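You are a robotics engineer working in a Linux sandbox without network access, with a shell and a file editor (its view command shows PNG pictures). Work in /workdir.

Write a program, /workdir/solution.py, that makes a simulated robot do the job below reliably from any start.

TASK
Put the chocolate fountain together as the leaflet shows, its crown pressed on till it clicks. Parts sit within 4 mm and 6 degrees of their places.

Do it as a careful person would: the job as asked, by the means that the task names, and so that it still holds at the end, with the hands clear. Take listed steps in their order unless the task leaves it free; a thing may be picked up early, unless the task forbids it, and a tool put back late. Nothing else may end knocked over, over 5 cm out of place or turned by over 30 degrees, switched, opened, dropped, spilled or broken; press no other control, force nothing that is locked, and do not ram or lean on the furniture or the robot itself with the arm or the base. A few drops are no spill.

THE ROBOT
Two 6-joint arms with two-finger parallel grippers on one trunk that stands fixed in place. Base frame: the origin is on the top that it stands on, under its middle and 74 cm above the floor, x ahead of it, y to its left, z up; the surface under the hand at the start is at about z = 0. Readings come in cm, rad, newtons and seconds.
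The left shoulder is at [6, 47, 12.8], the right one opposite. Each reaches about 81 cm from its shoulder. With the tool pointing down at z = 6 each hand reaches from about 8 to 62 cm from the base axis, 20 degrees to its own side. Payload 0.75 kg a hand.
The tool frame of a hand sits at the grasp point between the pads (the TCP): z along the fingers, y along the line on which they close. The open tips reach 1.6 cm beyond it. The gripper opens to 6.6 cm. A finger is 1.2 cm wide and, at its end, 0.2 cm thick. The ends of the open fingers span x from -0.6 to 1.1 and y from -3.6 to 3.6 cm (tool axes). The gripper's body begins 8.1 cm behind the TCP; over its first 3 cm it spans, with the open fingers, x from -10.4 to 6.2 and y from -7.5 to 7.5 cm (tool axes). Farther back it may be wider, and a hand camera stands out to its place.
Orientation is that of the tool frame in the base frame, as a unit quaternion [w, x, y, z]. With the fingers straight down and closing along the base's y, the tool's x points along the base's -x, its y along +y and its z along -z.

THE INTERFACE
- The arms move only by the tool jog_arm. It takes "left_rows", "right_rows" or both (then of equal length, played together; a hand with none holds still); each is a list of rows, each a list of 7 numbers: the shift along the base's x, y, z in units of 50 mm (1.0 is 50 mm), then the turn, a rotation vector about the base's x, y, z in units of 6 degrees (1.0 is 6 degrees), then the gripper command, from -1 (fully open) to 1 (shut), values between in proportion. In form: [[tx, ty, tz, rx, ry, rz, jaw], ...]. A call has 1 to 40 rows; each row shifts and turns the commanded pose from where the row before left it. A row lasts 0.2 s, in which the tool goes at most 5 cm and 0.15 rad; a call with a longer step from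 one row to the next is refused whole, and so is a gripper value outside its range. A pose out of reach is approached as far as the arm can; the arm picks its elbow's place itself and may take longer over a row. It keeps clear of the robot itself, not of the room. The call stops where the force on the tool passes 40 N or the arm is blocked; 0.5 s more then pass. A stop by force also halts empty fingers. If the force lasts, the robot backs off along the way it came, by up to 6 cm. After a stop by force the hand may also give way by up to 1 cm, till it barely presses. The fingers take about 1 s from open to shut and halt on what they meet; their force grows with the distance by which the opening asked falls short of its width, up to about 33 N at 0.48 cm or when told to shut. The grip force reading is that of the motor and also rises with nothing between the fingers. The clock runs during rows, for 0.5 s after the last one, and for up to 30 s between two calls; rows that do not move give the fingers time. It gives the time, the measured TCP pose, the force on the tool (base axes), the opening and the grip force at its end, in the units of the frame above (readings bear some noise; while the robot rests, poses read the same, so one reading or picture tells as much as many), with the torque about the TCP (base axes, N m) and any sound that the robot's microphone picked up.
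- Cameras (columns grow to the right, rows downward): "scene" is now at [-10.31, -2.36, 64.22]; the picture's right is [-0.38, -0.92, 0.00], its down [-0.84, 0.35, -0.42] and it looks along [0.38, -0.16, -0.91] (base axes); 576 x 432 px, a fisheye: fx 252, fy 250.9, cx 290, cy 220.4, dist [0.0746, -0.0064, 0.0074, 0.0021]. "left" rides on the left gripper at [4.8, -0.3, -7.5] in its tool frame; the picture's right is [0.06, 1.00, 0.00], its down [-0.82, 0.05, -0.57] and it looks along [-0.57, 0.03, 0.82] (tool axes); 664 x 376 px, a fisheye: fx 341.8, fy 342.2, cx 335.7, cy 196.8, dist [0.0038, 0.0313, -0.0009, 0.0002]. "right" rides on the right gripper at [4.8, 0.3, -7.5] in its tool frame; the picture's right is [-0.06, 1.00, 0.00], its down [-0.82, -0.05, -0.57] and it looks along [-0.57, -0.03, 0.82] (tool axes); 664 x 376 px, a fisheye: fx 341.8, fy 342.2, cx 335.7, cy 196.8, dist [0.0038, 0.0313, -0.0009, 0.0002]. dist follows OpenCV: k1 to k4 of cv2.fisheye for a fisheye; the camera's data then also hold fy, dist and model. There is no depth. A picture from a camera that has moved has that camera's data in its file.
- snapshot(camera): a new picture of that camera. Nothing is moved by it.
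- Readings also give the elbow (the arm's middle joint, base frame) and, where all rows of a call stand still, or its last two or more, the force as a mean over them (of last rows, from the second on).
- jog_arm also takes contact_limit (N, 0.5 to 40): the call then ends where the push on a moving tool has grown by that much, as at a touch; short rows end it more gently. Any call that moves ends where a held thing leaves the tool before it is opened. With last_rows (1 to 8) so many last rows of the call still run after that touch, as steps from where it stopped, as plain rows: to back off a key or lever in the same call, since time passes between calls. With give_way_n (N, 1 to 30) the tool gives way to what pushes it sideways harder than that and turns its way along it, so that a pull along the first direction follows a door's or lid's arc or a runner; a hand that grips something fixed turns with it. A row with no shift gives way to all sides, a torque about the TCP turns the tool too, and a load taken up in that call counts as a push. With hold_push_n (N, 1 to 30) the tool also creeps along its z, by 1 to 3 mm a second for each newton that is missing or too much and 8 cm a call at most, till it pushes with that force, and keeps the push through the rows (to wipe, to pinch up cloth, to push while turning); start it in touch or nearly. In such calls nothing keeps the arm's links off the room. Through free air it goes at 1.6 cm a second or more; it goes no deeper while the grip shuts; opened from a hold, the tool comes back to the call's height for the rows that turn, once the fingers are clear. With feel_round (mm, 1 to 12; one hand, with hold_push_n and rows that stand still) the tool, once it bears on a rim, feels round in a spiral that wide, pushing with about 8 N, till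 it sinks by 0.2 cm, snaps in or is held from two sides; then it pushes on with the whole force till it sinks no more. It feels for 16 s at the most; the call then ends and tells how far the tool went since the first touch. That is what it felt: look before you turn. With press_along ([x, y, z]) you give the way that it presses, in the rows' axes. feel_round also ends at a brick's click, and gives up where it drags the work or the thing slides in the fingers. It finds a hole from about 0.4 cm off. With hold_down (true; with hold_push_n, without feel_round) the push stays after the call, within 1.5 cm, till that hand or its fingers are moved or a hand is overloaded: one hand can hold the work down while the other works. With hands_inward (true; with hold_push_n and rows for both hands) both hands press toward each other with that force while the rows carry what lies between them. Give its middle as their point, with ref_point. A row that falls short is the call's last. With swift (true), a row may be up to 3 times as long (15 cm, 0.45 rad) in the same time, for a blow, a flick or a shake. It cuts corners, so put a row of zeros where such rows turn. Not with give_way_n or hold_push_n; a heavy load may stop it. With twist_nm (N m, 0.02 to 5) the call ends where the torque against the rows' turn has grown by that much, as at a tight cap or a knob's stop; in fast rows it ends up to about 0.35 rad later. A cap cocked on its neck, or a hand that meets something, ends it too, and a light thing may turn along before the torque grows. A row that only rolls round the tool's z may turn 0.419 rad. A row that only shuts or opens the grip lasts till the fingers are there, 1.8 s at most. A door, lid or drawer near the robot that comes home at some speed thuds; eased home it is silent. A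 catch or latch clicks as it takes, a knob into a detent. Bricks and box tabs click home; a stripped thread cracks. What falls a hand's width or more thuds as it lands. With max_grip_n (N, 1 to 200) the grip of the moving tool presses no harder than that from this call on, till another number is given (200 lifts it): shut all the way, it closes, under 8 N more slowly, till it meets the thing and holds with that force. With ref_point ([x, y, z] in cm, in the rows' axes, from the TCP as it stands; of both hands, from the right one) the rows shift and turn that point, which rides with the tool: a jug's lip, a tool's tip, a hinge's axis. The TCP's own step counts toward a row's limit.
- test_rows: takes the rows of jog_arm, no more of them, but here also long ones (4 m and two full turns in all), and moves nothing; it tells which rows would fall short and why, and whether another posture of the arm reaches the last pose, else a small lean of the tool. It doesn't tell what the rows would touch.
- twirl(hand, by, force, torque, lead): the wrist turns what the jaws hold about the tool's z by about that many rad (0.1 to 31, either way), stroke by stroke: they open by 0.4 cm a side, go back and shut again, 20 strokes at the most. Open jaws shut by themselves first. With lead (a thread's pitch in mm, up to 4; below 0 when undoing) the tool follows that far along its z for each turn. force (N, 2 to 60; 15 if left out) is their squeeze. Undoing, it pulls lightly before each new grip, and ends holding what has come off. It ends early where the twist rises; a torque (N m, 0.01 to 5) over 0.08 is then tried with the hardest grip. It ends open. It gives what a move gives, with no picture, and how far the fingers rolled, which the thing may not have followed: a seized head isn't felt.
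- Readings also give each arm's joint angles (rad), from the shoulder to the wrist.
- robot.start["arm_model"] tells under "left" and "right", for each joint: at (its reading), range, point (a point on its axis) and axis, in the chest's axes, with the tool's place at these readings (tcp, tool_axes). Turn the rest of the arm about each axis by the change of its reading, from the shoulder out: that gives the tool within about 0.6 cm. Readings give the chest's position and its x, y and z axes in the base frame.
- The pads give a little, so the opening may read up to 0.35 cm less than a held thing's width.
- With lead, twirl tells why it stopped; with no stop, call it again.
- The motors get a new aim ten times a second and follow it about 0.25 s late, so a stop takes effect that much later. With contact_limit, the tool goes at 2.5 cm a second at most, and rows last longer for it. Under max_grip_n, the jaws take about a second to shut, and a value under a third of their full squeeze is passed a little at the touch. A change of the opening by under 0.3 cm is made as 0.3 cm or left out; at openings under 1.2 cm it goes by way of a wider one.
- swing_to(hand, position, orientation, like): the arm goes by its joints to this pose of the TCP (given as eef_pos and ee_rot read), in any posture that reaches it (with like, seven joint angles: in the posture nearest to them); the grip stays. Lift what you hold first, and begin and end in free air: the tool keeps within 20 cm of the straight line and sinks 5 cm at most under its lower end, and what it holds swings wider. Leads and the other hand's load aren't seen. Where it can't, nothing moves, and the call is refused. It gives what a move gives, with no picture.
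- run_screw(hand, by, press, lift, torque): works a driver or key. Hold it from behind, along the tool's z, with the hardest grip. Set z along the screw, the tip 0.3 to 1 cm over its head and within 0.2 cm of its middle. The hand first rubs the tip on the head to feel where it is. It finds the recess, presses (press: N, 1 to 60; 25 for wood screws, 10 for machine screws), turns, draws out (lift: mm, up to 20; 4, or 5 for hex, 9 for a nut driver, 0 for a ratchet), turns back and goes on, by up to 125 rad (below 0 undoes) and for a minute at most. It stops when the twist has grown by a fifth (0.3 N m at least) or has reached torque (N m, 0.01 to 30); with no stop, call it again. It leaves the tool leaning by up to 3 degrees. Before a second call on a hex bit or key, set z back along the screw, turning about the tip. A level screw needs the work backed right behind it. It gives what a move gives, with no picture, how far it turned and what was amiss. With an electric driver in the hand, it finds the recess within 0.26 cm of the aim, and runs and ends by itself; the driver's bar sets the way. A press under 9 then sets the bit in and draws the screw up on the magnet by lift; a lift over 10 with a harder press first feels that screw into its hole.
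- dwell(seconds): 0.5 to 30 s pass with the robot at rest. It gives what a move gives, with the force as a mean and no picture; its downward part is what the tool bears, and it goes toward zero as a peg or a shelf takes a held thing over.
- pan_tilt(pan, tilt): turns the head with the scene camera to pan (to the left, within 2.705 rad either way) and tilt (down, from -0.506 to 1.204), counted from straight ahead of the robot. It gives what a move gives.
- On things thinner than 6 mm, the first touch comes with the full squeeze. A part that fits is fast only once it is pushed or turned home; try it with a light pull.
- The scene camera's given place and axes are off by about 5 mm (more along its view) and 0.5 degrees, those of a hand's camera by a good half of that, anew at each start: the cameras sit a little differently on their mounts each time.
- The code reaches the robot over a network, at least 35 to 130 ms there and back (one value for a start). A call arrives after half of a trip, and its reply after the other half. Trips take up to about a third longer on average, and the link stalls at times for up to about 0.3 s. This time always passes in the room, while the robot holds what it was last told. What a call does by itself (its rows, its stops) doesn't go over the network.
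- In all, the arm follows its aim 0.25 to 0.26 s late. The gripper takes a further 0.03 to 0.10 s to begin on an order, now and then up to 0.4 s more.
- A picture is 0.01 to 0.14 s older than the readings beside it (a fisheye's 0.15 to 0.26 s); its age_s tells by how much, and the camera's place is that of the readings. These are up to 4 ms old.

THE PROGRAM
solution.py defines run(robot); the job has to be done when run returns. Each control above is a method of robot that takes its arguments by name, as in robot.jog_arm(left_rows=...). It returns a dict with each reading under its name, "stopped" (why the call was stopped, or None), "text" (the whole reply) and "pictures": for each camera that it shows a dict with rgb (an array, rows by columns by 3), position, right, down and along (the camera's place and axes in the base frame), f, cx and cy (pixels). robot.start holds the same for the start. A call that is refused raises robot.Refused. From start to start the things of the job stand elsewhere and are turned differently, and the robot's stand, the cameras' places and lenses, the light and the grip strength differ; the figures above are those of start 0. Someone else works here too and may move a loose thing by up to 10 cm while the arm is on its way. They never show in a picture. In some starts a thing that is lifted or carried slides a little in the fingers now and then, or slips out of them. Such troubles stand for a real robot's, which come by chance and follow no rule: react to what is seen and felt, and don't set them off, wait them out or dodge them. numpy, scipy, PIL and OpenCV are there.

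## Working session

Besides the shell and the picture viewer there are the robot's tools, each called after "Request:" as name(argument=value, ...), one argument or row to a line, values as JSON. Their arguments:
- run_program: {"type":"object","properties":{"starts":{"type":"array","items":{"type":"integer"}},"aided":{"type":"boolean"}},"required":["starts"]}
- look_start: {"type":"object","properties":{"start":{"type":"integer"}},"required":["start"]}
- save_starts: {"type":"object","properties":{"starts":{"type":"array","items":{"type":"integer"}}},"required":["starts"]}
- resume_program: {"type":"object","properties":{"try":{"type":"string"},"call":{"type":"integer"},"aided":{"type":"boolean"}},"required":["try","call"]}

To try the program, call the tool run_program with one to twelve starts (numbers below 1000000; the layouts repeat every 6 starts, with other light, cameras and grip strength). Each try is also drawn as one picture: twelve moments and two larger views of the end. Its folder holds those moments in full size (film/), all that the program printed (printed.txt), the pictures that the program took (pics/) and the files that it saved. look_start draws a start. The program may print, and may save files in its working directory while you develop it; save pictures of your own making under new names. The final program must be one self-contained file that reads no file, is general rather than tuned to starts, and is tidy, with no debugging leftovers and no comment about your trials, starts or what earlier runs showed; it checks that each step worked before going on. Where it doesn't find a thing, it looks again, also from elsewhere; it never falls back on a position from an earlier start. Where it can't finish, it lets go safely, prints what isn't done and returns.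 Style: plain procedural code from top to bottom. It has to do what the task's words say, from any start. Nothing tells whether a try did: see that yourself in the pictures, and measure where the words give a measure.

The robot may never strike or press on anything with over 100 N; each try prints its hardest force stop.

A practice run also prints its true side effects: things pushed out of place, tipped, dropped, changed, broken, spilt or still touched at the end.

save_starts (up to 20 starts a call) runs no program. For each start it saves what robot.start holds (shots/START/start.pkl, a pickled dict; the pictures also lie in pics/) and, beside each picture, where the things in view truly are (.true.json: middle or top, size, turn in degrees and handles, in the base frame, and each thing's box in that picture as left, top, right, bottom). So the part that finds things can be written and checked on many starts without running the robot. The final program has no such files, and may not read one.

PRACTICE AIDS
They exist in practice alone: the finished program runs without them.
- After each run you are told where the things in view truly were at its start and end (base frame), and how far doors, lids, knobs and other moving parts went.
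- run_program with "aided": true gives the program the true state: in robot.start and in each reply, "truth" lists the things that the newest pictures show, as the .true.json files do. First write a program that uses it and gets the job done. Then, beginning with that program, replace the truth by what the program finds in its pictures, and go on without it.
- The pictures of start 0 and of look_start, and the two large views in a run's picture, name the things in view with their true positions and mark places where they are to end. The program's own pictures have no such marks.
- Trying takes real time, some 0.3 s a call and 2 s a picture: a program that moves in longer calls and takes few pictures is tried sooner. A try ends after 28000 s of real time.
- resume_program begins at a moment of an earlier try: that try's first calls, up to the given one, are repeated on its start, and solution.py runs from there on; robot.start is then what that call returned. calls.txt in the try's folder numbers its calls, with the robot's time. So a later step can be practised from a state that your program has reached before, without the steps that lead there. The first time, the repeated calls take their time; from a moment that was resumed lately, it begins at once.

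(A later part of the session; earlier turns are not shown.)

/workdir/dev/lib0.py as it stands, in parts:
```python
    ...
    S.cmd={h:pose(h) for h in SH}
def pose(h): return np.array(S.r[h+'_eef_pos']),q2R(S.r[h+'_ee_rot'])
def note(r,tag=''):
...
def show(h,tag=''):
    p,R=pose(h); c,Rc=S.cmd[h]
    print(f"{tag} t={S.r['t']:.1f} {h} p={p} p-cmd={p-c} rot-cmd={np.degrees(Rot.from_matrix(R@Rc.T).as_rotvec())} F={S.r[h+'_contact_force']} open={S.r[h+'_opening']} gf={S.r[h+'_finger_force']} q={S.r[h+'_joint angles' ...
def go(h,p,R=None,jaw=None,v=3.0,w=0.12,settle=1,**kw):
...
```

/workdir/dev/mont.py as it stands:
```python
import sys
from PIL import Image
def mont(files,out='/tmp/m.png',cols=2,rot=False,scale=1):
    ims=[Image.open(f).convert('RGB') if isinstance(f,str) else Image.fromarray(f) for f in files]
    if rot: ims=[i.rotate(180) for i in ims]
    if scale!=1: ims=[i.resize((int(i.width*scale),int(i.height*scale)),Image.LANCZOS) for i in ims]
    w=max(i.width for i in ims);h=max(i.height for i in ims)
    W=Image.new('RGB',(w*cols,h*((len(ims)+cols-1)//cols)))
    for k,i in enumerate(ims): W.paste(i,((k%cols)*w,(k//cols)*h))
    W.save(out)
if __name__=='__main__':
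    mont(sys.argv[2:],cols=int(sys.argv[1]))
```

View /tmp/m.png

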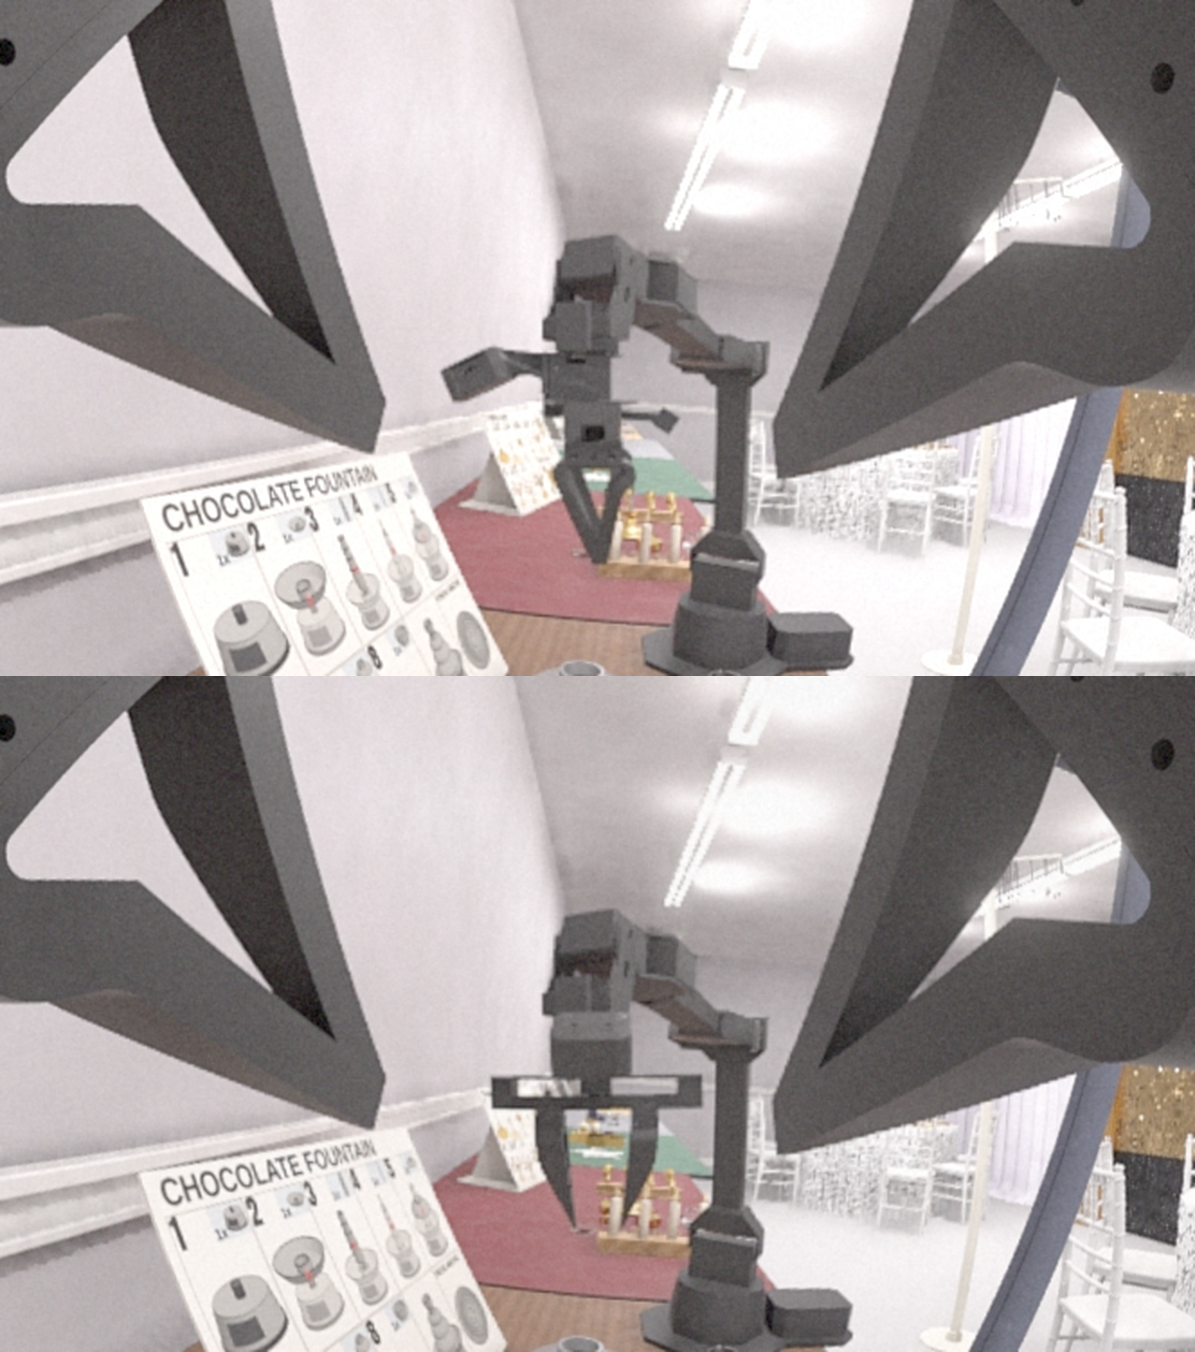

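View /tmp/m2.png

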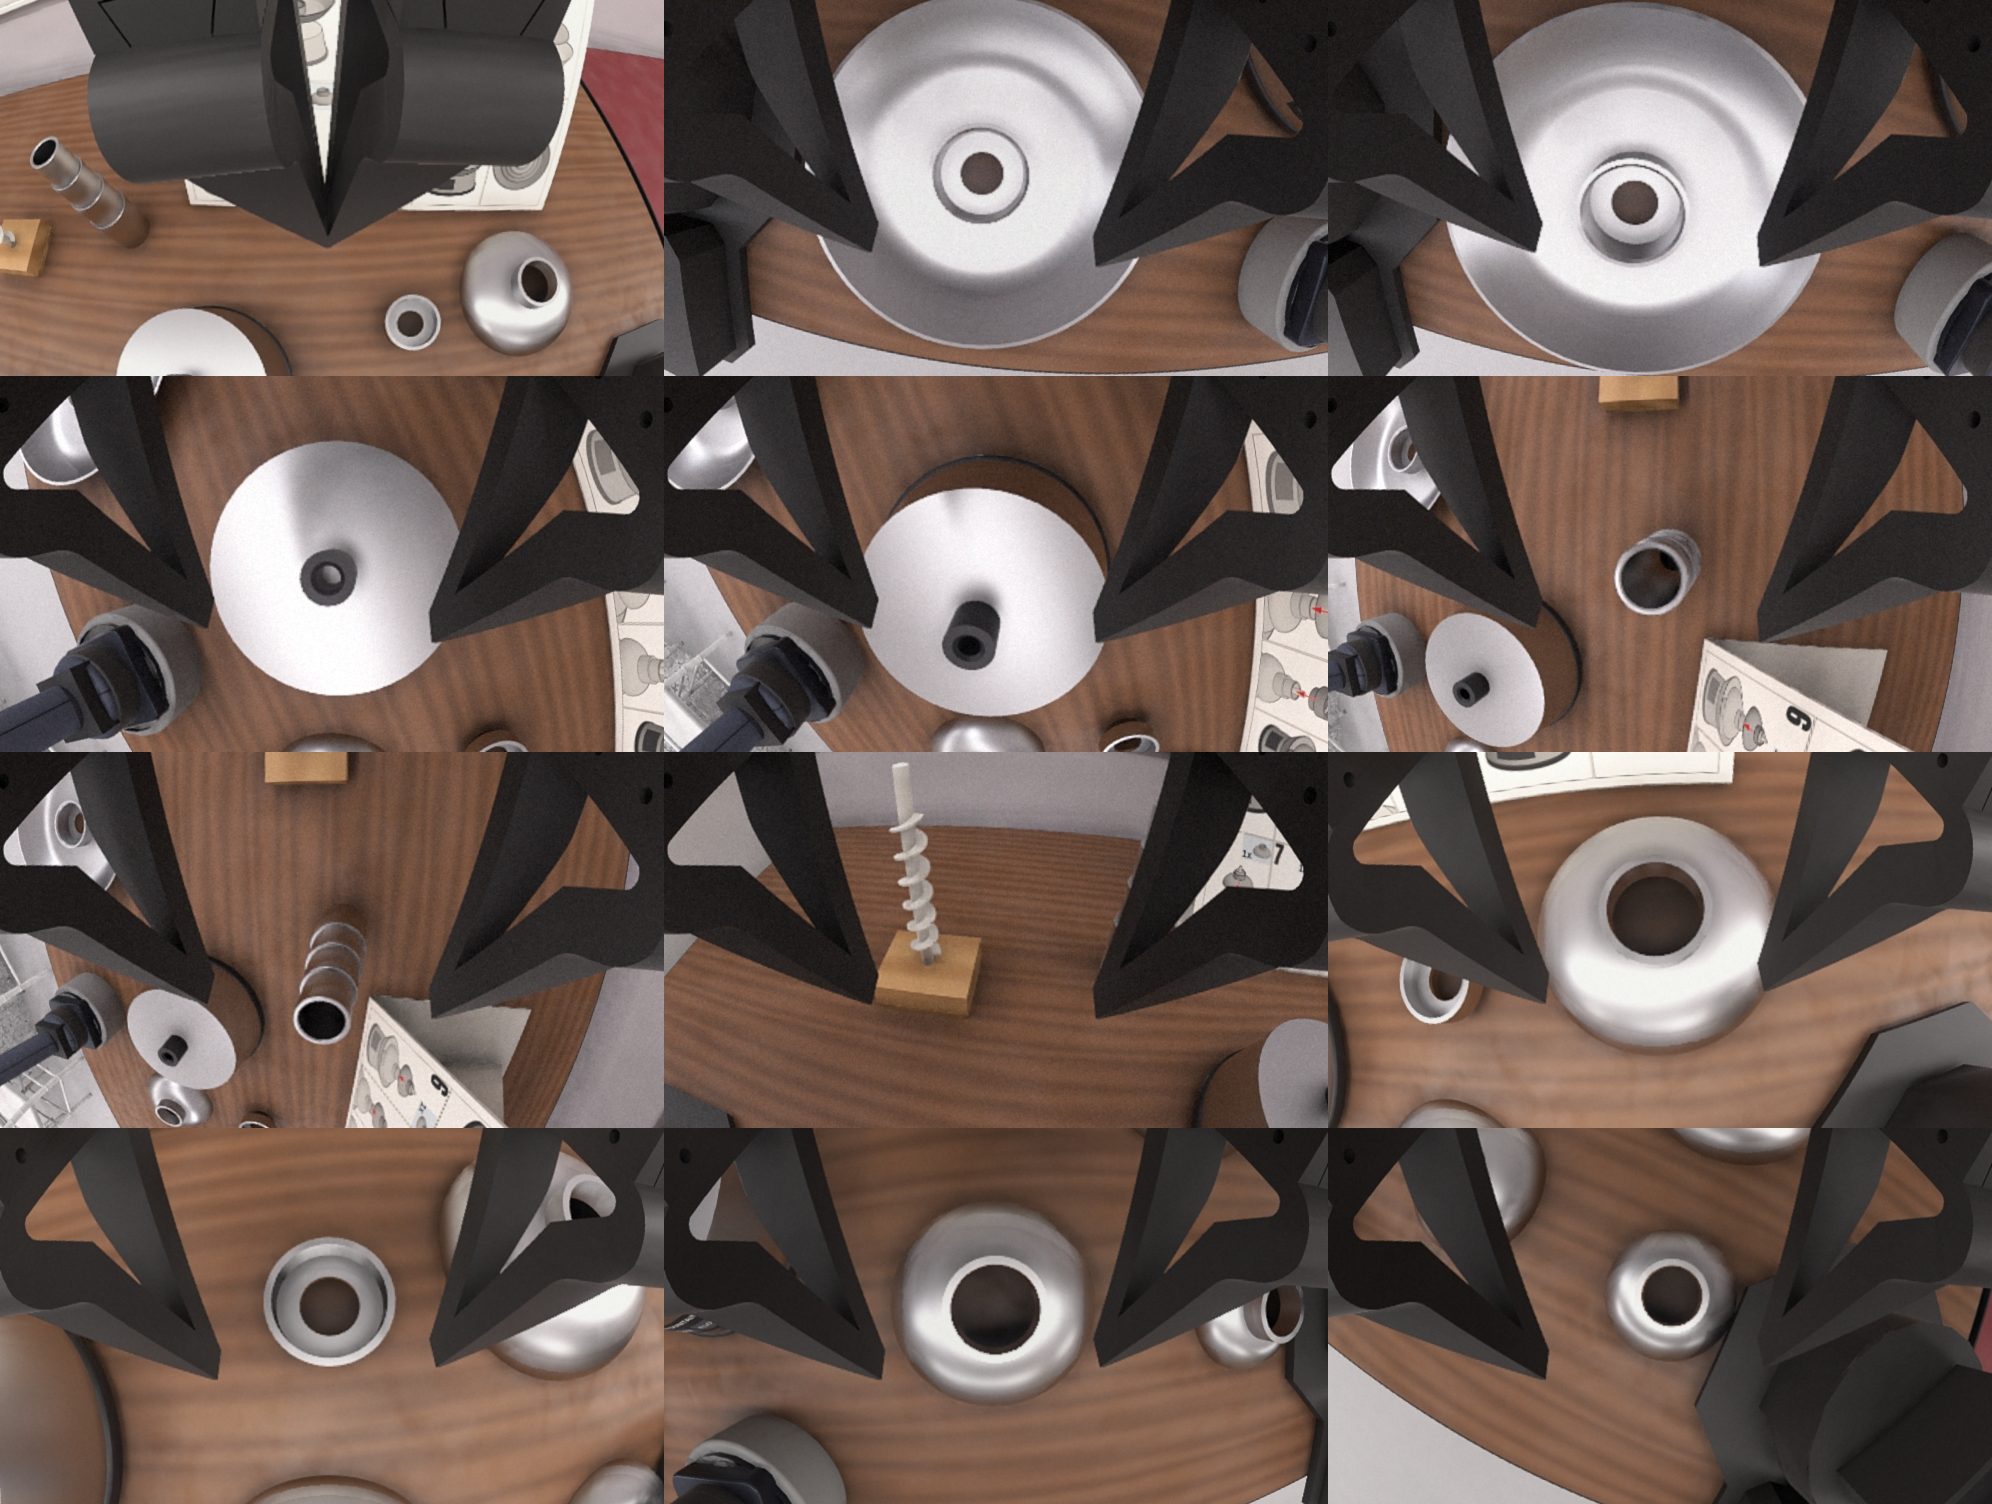

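```bash
cd /workdir/dev; cat > vis0.py <<'EOF'
import numpy as np, cv2, pickle, json
from scipy.spatial.transform import Rotation as Rot
from scipy.ndimage import map_coordinates
from scipy.optimize import least_squares
np.set_printoptions(precision=3, suppress=True, linewidth=200)
def rv(v): return Rot.from_rotvec(v).as_matrix()
def q2R(q): return Rot.from_quat([q[1],q[2],q[3],q[0]]).as_matrix()
def camRT(pic):
    R=np.array([pic['right'],pic['down'],pic['along']],float).T
    u,_,vt=np.linalg.svd(R); return u@vt,np.array(pic['position'],float)
def proj_c(pic,X):
    r=np.hypot(X[...,0],X[...,1])+1e-12; th=np.arctan2(r,X[...,2]); k=pic['dist']; t2=th*th
    d=th*(1+t2*(k[0]+t2*(k[1]+t2*(k[2]+t2*k[3]))))/r
    return np.stack([pic['f']*d*X[...,0]+pic['cx'],pic['fy']*d*X[...,1]+pic['cy']],-1)
def proj(pic,R,t,P): return proj_c(pic,(P-t)@R)
def rays(pic,uv):
    uv=np.asarray(uv,float); x=(uv[...,0]-pic['cx'])/pic['f']; y=(uv[...,1]-pic['cy'])/pic['fy']
    d=np.hypot(x,y)+1e-12; th=d.copy(); k=pic['dist']
    for _ in range(12):
        t2=th*th; th=d/(1+t2*(k[0]+t2*(k[1]+t2*(k[2]+t2*k[3]))))
    return np.stack([np.sin(th)*x/d,np.sin(th)*y/d,np.cos(th)],-1)
def circ(c,r,h,a): return np.stack([c[0]+r*np.cos(a),c[1]+r*np.sin(a),np.full_like(a,h)],-1)
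def snaps(run):
    L=pickle.load(open(f'/workdir/runs/{run}/log.pkl','rb'))
    return [(t,r,list(r['pictures'].keys())[0],list(r['pictures'].values())[0]) for t,r in L if t.startswith('snap')]
def crop(img,c,half,z):
    M=np.array([[z,0,-z*(c[0]-half)],[0,z,-z*(c[1]-half)]],float)
    return cv2.warpAffine(img,M,(int(2*half*z),int(2*half*z)),flags=cv2.INTER_CUBIC),M
EOF
python3 -c "
from vis0 import *
from mont import mont
A=snaps('005_start0'); B=snaps('003_start0')
f=lambda p,c,h:crop(np.ascontiguousarray(p['rgb'][::-1,::-1]),c,h,300/h)[0]
mont([f(A[7][3],(305,208),70),f(A[9][3],(308,258),50),f(A[11][3],(332,225),80),f(A[13][3],(238,70),70),f(A[13][3],(262,185),50),f(B[5][3],(326,185),70),f(B[6][3],(304,210),70),f(B[2][3],(30,110),110),f(B[2][3],(410,262),65)],cols=3)
"
```

```text
(no output)
```

View /tmp/m.png

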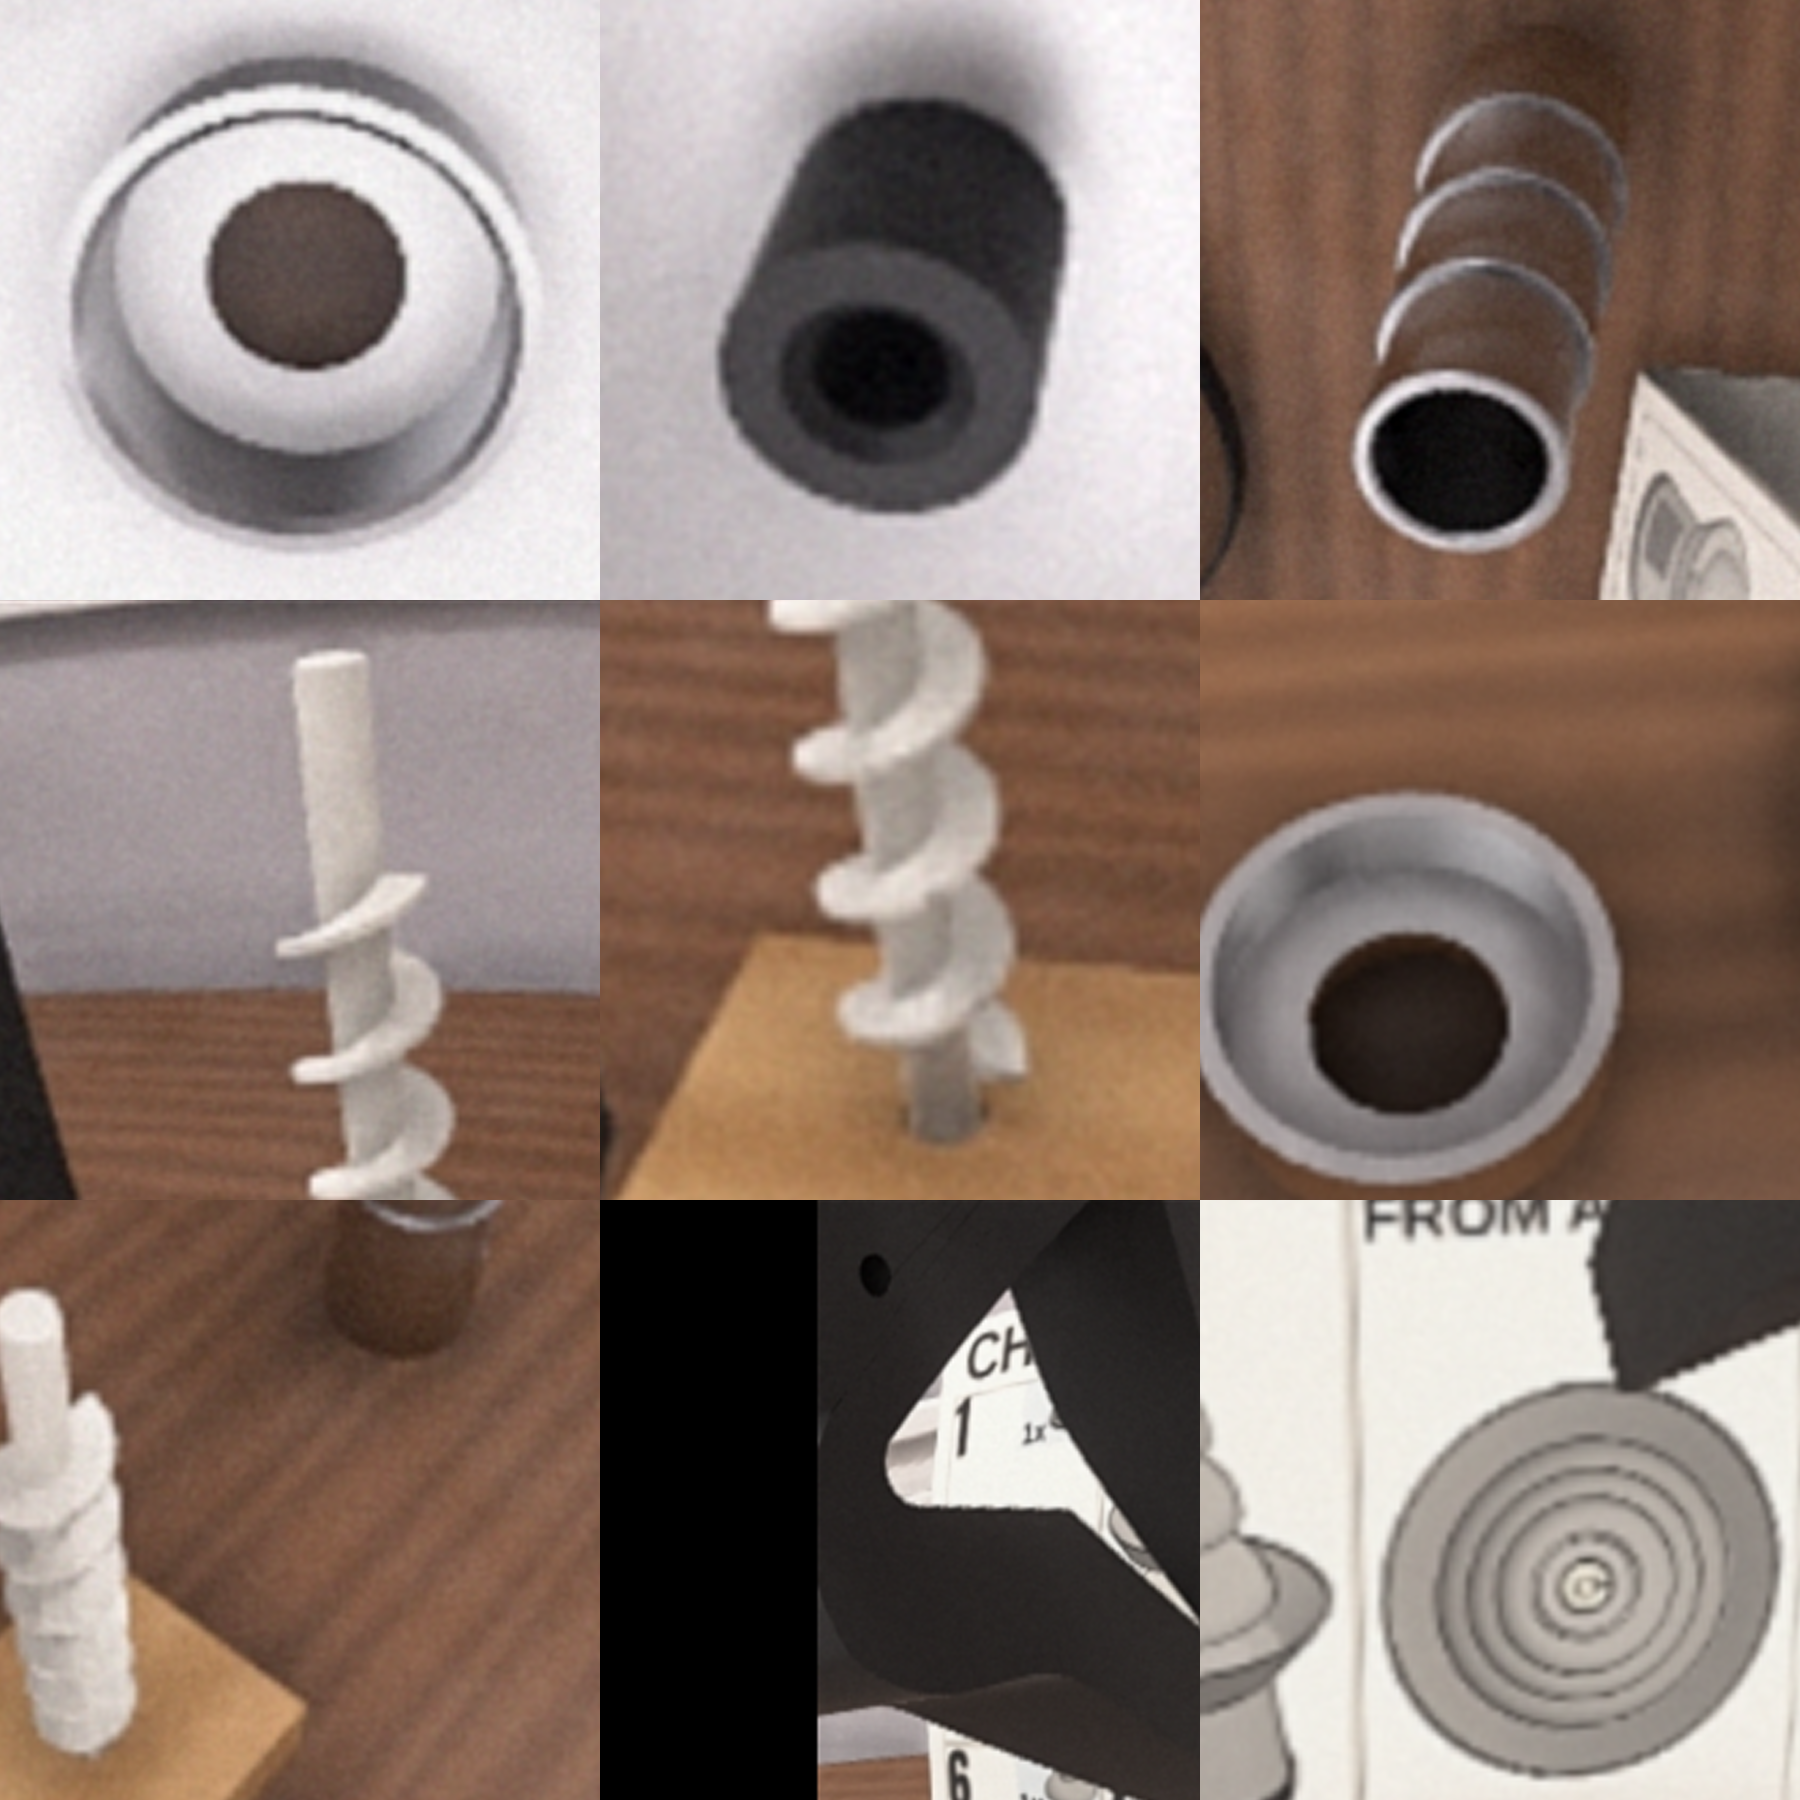

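```bash
cd /workdir/dev; cat > ba.py <<'EOF'
from vis0 import *
from mont import mont
import sys
# name: list of [r,h,polarity(+1 inside brighter),side(0 all,+1 far,-1 near),fix_h]
M={'fountain base':[[7.0,7.0,1,0,0],[1.1,9.4,-1,1,1],[1.1,7.0,-1,-1,0],[7.9,0,-1,-1,1]],
'fountain basin':[[9.6,3.4,1,0,1],[1.2,0.3,-1,0,0],[2.6,2.0,-1,1,0]],
'fountain column':[[1.7,16.6,1,0,1],[1.4,16.6,-1,0,1]],
'large tier':[[2.15,4.6,-1,0,1],[2.5,4.6,0,0,1]],
'medium tier':[[1.95,4.2,-1,0,1],[2.3,4.2,0,0,1]],
'small tier':[[1.75,3.8,-1,0,1],[2.1,3.8,0,0,1]],
'fountain crown':[[2.6,2.7,1,0,1],[2.3,2.7,-1,0,1],[1.2,1.3,-1,0,0]]}
T={o['name']:np.array(o['centre'][:2]) for o in json.load(open('/workdir/shots/0/pics/000_scene.true.json'))['things']}
def fmask(rgb):
    g=cv2.GaussianBlur(rgb,(0,0),1.5).astype(float)
    m=((g.max(2)<75)&(g[...,0]-g[...,2]<12)).astype('uint8')
    m=cv2.morphologyEx(m,cv2.MORPH_OPEN,np.ones((5,5)))
    n,l=cv2.connectedComponents(m); keep=set(l[-30:,:120].ravel())|set(l[-30:,-120:].ravel()); keep.discard(0)
    return cv2.dilate(np.isin(l,list(keep)).astype('uint8'),np.ones((9,9)))>0
def samples(pic,R,t,c,cir,fm,step=3):
    r,h,pol,side=cir[:4]; d=np.linalg.norm(t-[*c,h]); n=int(np.clip(2*np.pi*r/d*340/step,16,150))
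    a=np.arange(n)*2*np.pi/n
    uv=proj(pic,R,t,circ(c,r,h,a)); tg=proj(pic,R,t,circ(c,r,h,a+.01))-uv
    nr=np.stack([tg[:,1],-tg[:,0]],1); nr/=np.linalg.norm(nr,axis=1)[:,None]
    o=proj(pic,R,t,circ(c,r*1.01,h,a))-uv; nr*=np.sign((o*nr).sum(1))[:,None]
    H,W=fm.shape; ok=(uv[:,0]>4)&(uv[:,0]<W-5)&(uv[:,1]>4)&(uv[:,1]<H-5)
    ok[ok]&=~fm[uv[ok,1].astype(int),uv[ok,0].astype(int)]
    if side:
        v=c-t[:2]; ok&=side*(np.cos(a)*v[0]+np.sin(a)*v[1])+side*r>0.15*np.linalg.norm(v) if side<0 else (np.cos(a)*v[0]+np.sin(a)*v[1]+r>0.15*np.linalg.norm(v))
    return a[ok],uv[ok],nr[ok]
def search(g,uv,nr,pol,rng):
    s=np.arange(-rng-1,rng+1.01,.5); P=uv[:,None]+s[None,:,None]*nr[:,None]
    v=map_coordinates(g,[P[...,1],P[...,0]],order=1,mode='nearest'); d=v[:,:-2]-v[:,2:]; s=s[1:-1]
    d=d*pol if pol else abs(d)
    k=np.clip((d*np.exp(-.5*(s/rng)**2)).argmax(1),1,len(s)-2); i=np.arange(len(k))
    a,b,c=d[i,k-1],d[i,k],d[i,k+1]; off=s[k]+.5*np.clip(.5*(a-c)/np.minimum(a-2*b+c,-1e-6),-1,1)
    return uv+off[:,None]*nr,b
def coarse(pic,R,t,fm,names):
    g=cv2.GaussianBlur(pic['rgb'].astype('f4').mean(2),(0,0),2.5)
    gx=cv2.Sobel(g,5,1,0)/8*~fm; gy=cv2.Sobel(g,5,0,1)/8*~fm
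    P=[];N=[];no=np.zeros_like(fm)
    for k in names:
        for cir in M[k]:
            if cir[2]==0: continue
            a,uv,nr=samples(pic,R,t,T[k],cir,no,5); P.append(circ(T[k],cir[0],cir[1],a)); N.append(-nr*cir[2])
    P=np.concatenate(P);N=np.concatenate(N); best=(-1e9,)
    for dz in (-1,0,1):
     for rz in np.radians([-4,-2,0,2,4]):
      for rx in np.radians(np.arange(-8,8.1,.7)):
        for ry in np.radians(np.arange(-8,8.1,.7)):
            R2=R@cv2.Rodrigues(np.array([rx,ry,rz]))[0]; t2=t+[0,0,dz]; uv=np.round(proj(pic,R2,t2,P)).astype(int)
            u=np.clip(uv[:,0],0,g.shape[1]-1);v=np.clip(uv[:,1],0,g.shape[0]-1)
            s=np.tanh((gx[v,u]*N[:,0]+gy[v,u]*N[:,1])/6).sum()
            if s>best[0]: best=(s,R2,t2)
    return best[1:]
def draw(pic,R,t,names,pts=None):
    im=cv2.resize(pic['rgb'],None,fx=2,fy=2,interpolation=cv2.INTER_CUBIC)
    for k in names:
        for cir in M[k]:
            for u,v in proj(pic,R,t,circ(T[k],cir[0],cir[1],np.linspace(0,6.28,50))): cv2.circle(im,(int(2*u+1),int(2*v+1)),1,(0,255,0),-1)
    return im
if __name__=='__main__':
    A=snaps('005_start0'); B=snaps('003_start0')
    V=[A[i] for i in (2,5,6,7,8,9,10,11,14,15,16,17)]+[B[i] for i in (3,4,5,6,7,9)]
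    views=[]
    for tag,r,cam,pic in V:
        R,t=camRT(pic); fm=fmask(pic['rgb']); R1,t1=coarse(pic,R,t,fm,list(M))
        views.append(dict(tag=tag,r=r,cam=cam,pic=pic,R0=R,t0=t,R=R1,t=t1,fm=fm))
    pickle.dump(views,open('views.pkl','wb'))
EOF
time python3 ba.py; cat > ba2.py <<'EOF'
from ba import *
from scipy.sparse import lil_matrix
views=pickle.load(open('views.pkl','rb')); T0={k:v.copy() for k,v in T.items()}
keys=[(k,i) for k in M for i in range(len(M[k]))]; names=list(M)
for v in views: v['g']=cv2.GaussianBlur(v['pic']['rgb'].astype('f4').mean(2),(0,0),.7)
for it,rng in enumerate([9,7,6,5,4,3,2,2,1.5]):
    obs=[]
    for vi,v in enumerate(views):
        for ci,(k,i) in enumerate(keys):
            cir=M[k][i]
            if cir[2]==0 and rng>3: continue
            if cir[2]==0: cir=cir[:2]+[1]+cir[3:]
            a,uv,nr=samples(v['pic'],v['R'],v['t'],T[k],cir,v['fm'])
            if len(a)<8: continue
            e,s=search(v['g'],uv,nr,cir[2],rng); ok=s>6
            if ok.sum()>6: obs.append((vi,ci,a[ok],e[ok],nr[ok]))
    nv=len(views); nc=len(keys)
    def unpack(x): return x[:6*nv].reshape(-1,6),x[6*nv:6*nv+2*nc].reshape(-1,2),x[6*nv+2*nc:].reshape(-1,2)
    def f(x):
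        dv,dc,dt=unpack(x); out=[]
        Rs=[v['R']@cv2.Rodrigues(dv[i,:3])[0] for i,v in enumerate(views)]
        for vi,ci,a,e,nr in obs:
            k,i=keys[ci]; v=views[vi]; c=M[k][i]
            out.append(((proj(v['pic'],Rs[vi],v['t']+dv[vi,3:],circ(T[k]+dt[names.index(k)],c[0]+dc[ci,0],c[1]+dc[ci,1]*(1-c[4]),a))-e)*nr).sum(1))
        r=np.concatenate(out); return r
    x=np.zeros(6*nv+2*nc+2*len(names)); 
    for _ in range(2):
        r=f(x); J=np.stack([(f(x+1e-5*e)-r)/1e-5 for e in np.eye(len(x))],1)
        pw=np.r_[np.tile([1,1,1,.7,.7,.7],nv),np.full(2*nc,1.),np.full(2*len(names),60.)]
        p0=np.r_[np.concatenate([np.r_[0,0,0,v['t']-v['t0']] for v in views]),np.zeros(2*nc),np.concatenate([T[k]-T0[k] for k in names])]
        dx=np.zeros_like(x)
        for _ in range(8):
            w=1/(1+((r+J@dx)/(rng/4))**2); dx=-np.linalg.solve(J.T@(J*w[:,None])+np.diag(pw**2),J.T@(w*r)+pw**2*(p0+x))
        x+=dx
    dv,dc,dt=unpack(x); r=f(x)
    for v,d in zip(views,dv): v['R']=v['R']@rv(d[:3]); v['t']=v['t']+d[3:]
    for (k,i),d in zip(keys,dc): M[k][i][0]+=d[0]; M[k][i][1]+=d[1]*(1-M[k][i][4])
    for k,d in zip(names,dt): T[k]=T[k]+d
    print(it,len(r),np.median(abs(r)))
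for k in M: print(k,T[k]-T0[k],[np.round(c[:2],2).tolist() for c in M[k]])
for v in views:
    Rt=q2R(v['r'][v['cam']+'_ee_rot']); dR=v['R']@v['R0'].T; p=np.array(v['r'][v['cam']+'_eef_pos'])
    print(v['tag'][5:].ljust(8),v['cam'][0],'rot',np.degrees(Rot.from_matrix(dR).as_rotvec()).round(1),'dcam',(v['t']-v['t0']).round(2),'dtcp',(v['t']+dR@(p-v['t0'])-p).round(2),np.round(v['r'][v['cam']+'_joint angles'],1))
pickle.dump((views,M,T),open('ba.pkl','wb'))
mont([draw(v['pic'],v['R'],v['t'],names) for v in [views[i] for i in (0,3,5,7,8,10)]],cols=2,scale=.7)
EOF
time python3 ba2.py
```

```text
0 4526 0.2630434228198269
1 4481 0.25121142539316343
2 4455 0.22423017560847366
3 4504 0.2066074108739127
4 4490 0.20701749499817956
5 4930 0.22880163681124788
6 4862 0.1961096734437569
7 4804 0.18713328216347447
8 4831 0.17541022346097349
fountain base [0.02  0.015] [[6.61, 7.01], [1.19, 9.4], [1.2, 7.03], [7.69, 0.0]]
fountain basin [-0.005  0.003] [[9.62, 3.4], [1.24, 0.4], [2.54, 2.34]]
fountain column [-0.009 -0.001] [[1.59, 16.6], [1.31, 16.6]]
large tier [0.005 0.015] [[2.12, 4.6], [2.49, 4.6]]
medium tier [0. 0.] [[1.85, 4.2], [2.24, 4.2]]
small tier [ 0. -0.] [[1.56, 3.8], [1.94, 3.8]]
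fountain crown [-0.012 -0.032] [[2.61, 2.7], [2.29, 2.7], [1.28, 1.41]]
shut     r rot [ 1.8  4.3 -1.3] dcam [ 0.04 -0.71  0.72] dtcp [-0.55 -0.57  0.38] [ 1.1  0.2  0.   1.2 -0.   1.7  1.1]
basin    l rot [-2.2  5.1  1.7] dcam [0.26 0.13 1.12] dtcp [-0.54 -0.23  1.16] [ 1.1 -0.4  0.   2.1  0.5  1.7  1.1]
basin    l rot [-2.1  5.9  3.9] dcam [ 1.11 -0.3   1.01] dtcp [ 0.19 -0.68  1.07] [ 1.1 -0.2  0.   2.4  0.6  1.3  0.9]
basin    l rot [-3.2  5.4  7.3] dcam [ 1.53 -0.21  0.8 ] dtcp [ 0.7  -0.97  1.01] [ 1.  -0.   0.   2.4  0.6  1.4  0.7]
base     l rot [-2.2  5.6  2.7] dcam [1.86 0.98 0.76] dtcp [0.99 0.6  0.84] [1.1 0.2 0.  1.7 0.6 1.  1.9]
base     l rot [-6.2  5.2  6.4] dcam [ 1.32  0.66 -0.74] dtcp [ 0.82 -0.45 -0.33] [0.9 0.2 0.  2.  1.  0.9 1.4]
column   l rot [ 2.8 -0.3  3.6] dcam [ 0.1  -0.4   1.31] dtcp [0.13 0.02 1.31] [0.7 0.1 0.  1.6 0.5 1.1 2. ]
column   l rot [-6.2  2.6  1.8] dcam [1.43 1.64 1.13] dtcp [1.14 0.71 1.46] [ 0.4 -0.   0.   1.9  0.9  1.2  1.6]
large    r rot [ 3.6  3.4 -4.3] dcam [ 0.23 -0.1   0.73] dtcp [-0.29  0.32  0.62] [ 0.6 -0.1  0.   2.2  0.2  1.3  0.5]
crown    r rot [ 2.2  3.7 -4.6] dcam [ 0.35 -0.07  0.96] dtcp [-0.23  0.12  0.83] [0.9 0.2 0.  2.  0.3 1.2 0.8]
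medium   r rot [ 4.6 -2.6 22.7] dcam [-1.16 -0.94  0.78] dtcp [-0.73 -0.25  0.77] [1.1 0.1 0.  2.  0.6 1.3 0.9]
small    r rot [  2.9   0.5 -49.8] dcam [-0.35  0.21  0.  ] dtcp [-0.52  0.98  0.  ] [ 1.  -0.3  0.   2.4  0.3  1.6  0.5]
         r rot [ 2.4  3.7 -2.9] dcam [-0.36 -0.18  0.71] dtcp [-0.87 -0.08  0.4 ] [ 1.  -0.3  0.   2.  -0.   1.5  0.9]
         r rot [ 3.2  4.1 -3.6] dcam [-0.17 -0.2   0.6 ] dtcp [-0.73 -0.06  0.27] [ 0.9 -0.4  0.   2.4 -0.   1.2  0.9]
         r rot [ 1.   4.2 -4.2] dcam [ 0.03 -0.11  0.71] dtcp [-0.57 -0.3   0.37] [ 1.1 -0.   0.   2.1 -0.   1.1  1.1]
         l rot [-4.9  4.4  0.3] dcam [-0.07 -0.15  0.24] dtcp [-0.63 -0.77  0.43] [ 0.6 -0.4  0.   1.8  0.   1.8 -0.5]
         l rot [-0.   6.5  1.3] dcam [-0.57  0.1   0.35] dtcp [-1.32  0.1   0.34] [ 1.3 -0.6  0.   2.1  0.   1.6 -0.2]
         l rot [-0.4  6.1 -0.1] dcam [0.27 0.26 0.5 ] dtcp [-0.45  0.21  0.31] [ 1.2  0.1  0.   1.3 -0.   1.6  0.1]
real	0m7.271s
user	0m7.374s
sys	0m0.096s

real	0m11.034s
user	0m13.425s
sys	0m0.128s
```

View /tmp/m.png

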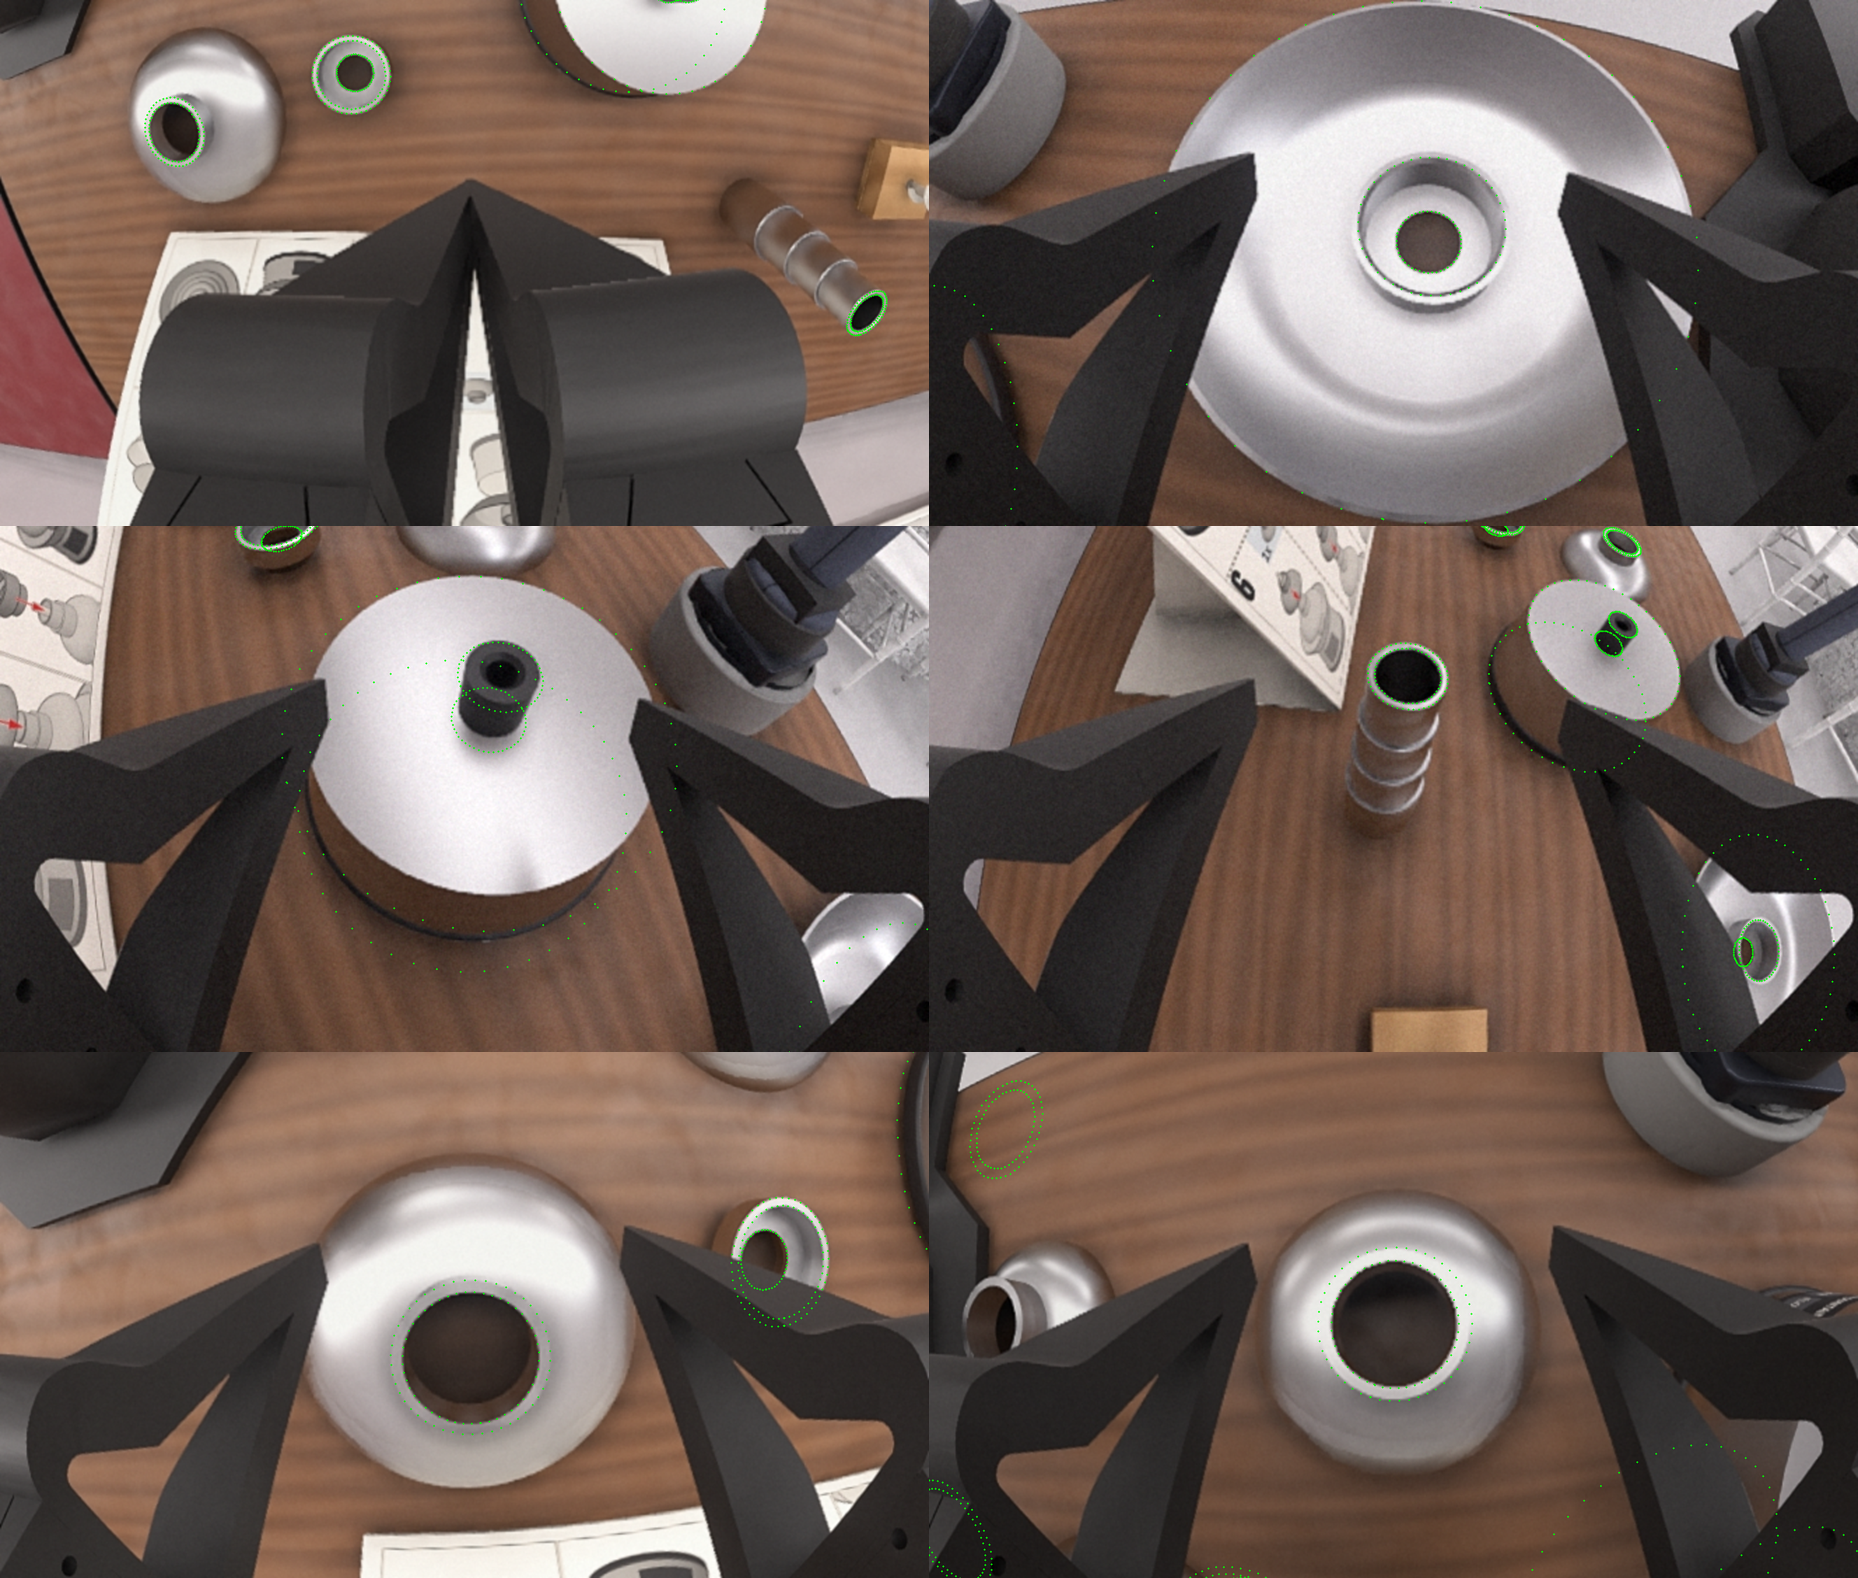

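```bash
cd /workdir/dev; cat > tb.py <<'EOF'
from vis0 import *
def corners(o):
    s=np.array(o['size'])/2; c=np.array([[i,j,k] for i in(-1,1) for j in(-1,1) for k in(-1,1)])*s
    return c@rv([0,0,np.radians(o['yaw'])]).T+o['centre']
def boxpose(pic,things,verbose=False):
    R,t=camRT(pic); H,W=pic['rgb'].shape[:2]
    things=[o for o in things if o.get('tilt',0)==0 and 'box' in o]
    def f(x):
        out=[]
        for o in things:
            uv=proj(pic,R@rv(x[:3]),t+x[3:],corners(o)); b=np.r_[uv.min(0),uv.max(0)]; B=np.array(o['box'],float)
            ok=np.array([0<B[0]<W-1,0<B[1]<H-1,0<B[2]<W-1,0<B[3]<H-1])
            out.append((b-B)[ok])
        return np.r_[np.concatenate(out),x[3:]*.1]
    s=least_squares(f,np.zeros(6),loss='soft_l1'); s=least_squares(f,s.x,loss='cauchy',f_scale=.7)
    if verbose: print(s.fun.round(1))
    return R@rv(s.x[:3]),t+s.x[3:],np.median(abs(s.fun[:-3])),len(s.fun)-3
if __name__=='__main__':
    views,M,T=pickle.load(open('ba.pkl','rb'))
    print(views[0]['r']['truth'])
    for v in views:
        tr=v['r']['truth']; 
        R,t,e,n=boxpose(v['pic'],tr)
        print(v['tag'],n,round(e,2),np.degrees(Rot.from_matrix(R@v['R0'].T).as_rotvec()).round(1),(t-v['t0']).round(2),'| vs circles',np.degrees(Rot.from_matrix(R@v['R'].T).as_rotvec()).round(1),(t-v['t']).round(2))
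EOF
python3 tb.py | cut -c1-700
```

```text
[{'name': 'fountain base', 'centre': [18.3, 1.1, 4.7], 'size': [15.8, 15.8, 9.4], 'yaw': -94.0, 'tilt': 0, 'foot_top_z': [0.0, 9.4]}, {'name': 'fountain basin', 'centre': [4.6, 24.9, 1.7], 'size': [19.3, 19.3, 3.4], 'yaw': -102.0, 'tilt': 0, 'foot_top_z': [0.0, 3.4]}, {'name': 'fountain column', 'centre': [35.3, 12.1, 8.3], 'size': [4.7, 4.7, 16.6], 'yaw': -75.0, 'tilt': 0, 'foot_top_z': [0.0, 16.6]}, {'name': 'auger', 'centre': [32.6, 29.9, 9.8], 'size': [2.4, 2.4, 18.4], 'yaw': -91.0, 'tilt': 0, 'foot_top_z': [0.6, 19.0]}, {'name': 'large tier', 'centre': [24.4, -31.0, 2.3], 'size': [14.0, 14.0, 4.6], 'yaw': -91.0, 'tilt': 0, 'foot_top_z': [0.0, 4.6]}, {'name': 'medium tier', 'centre': [10Traceback (most recent call last):
  File "/workdir/dev/tb.py", line 23, in <module>
    R,t,e,n=boxpose(v['pic'],tr)
            ~~~~~~~^^^^^^^^^^^^^
  File "/workdir/dev/tb.py", line 15, in boxpose
    s=least_squares(f,np.zeros(6),loss='soft_l1'); s=least_squares(f,s.x,loss='cauchy',f_scale=.7)
    return func(*args, **kwargs)
    vector_fun = VectorFunction(
        fun_wrapped,
    ...<6 lines>...
        workers=workers
    )
    self._update_fun()
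    ~~~~~~~~~~~~~~~~^^
    self.f = self.fun_wrapped(xp_copy(self.x))
             ~~~~~~~~~~~~~~~~^^^^^^^^^^^^^^^^^
    return np.atleast_1d(self.fun(x))
                         ~~~~~~~~^^^
    return self.f(x, *self.args, **self.kwargs)
           ~~~~~~^^^^^^^^^^^^^^^^^^^^^^^^^^^^^^
  File "/workdir/dev/tb.py", line 14, in f
    return np.r_[np.concatenate(out),x[3:]*.1]
                 ~~~~~~~~~~~~~~^^^^^
ValueError: need at least one array to concatenate
```

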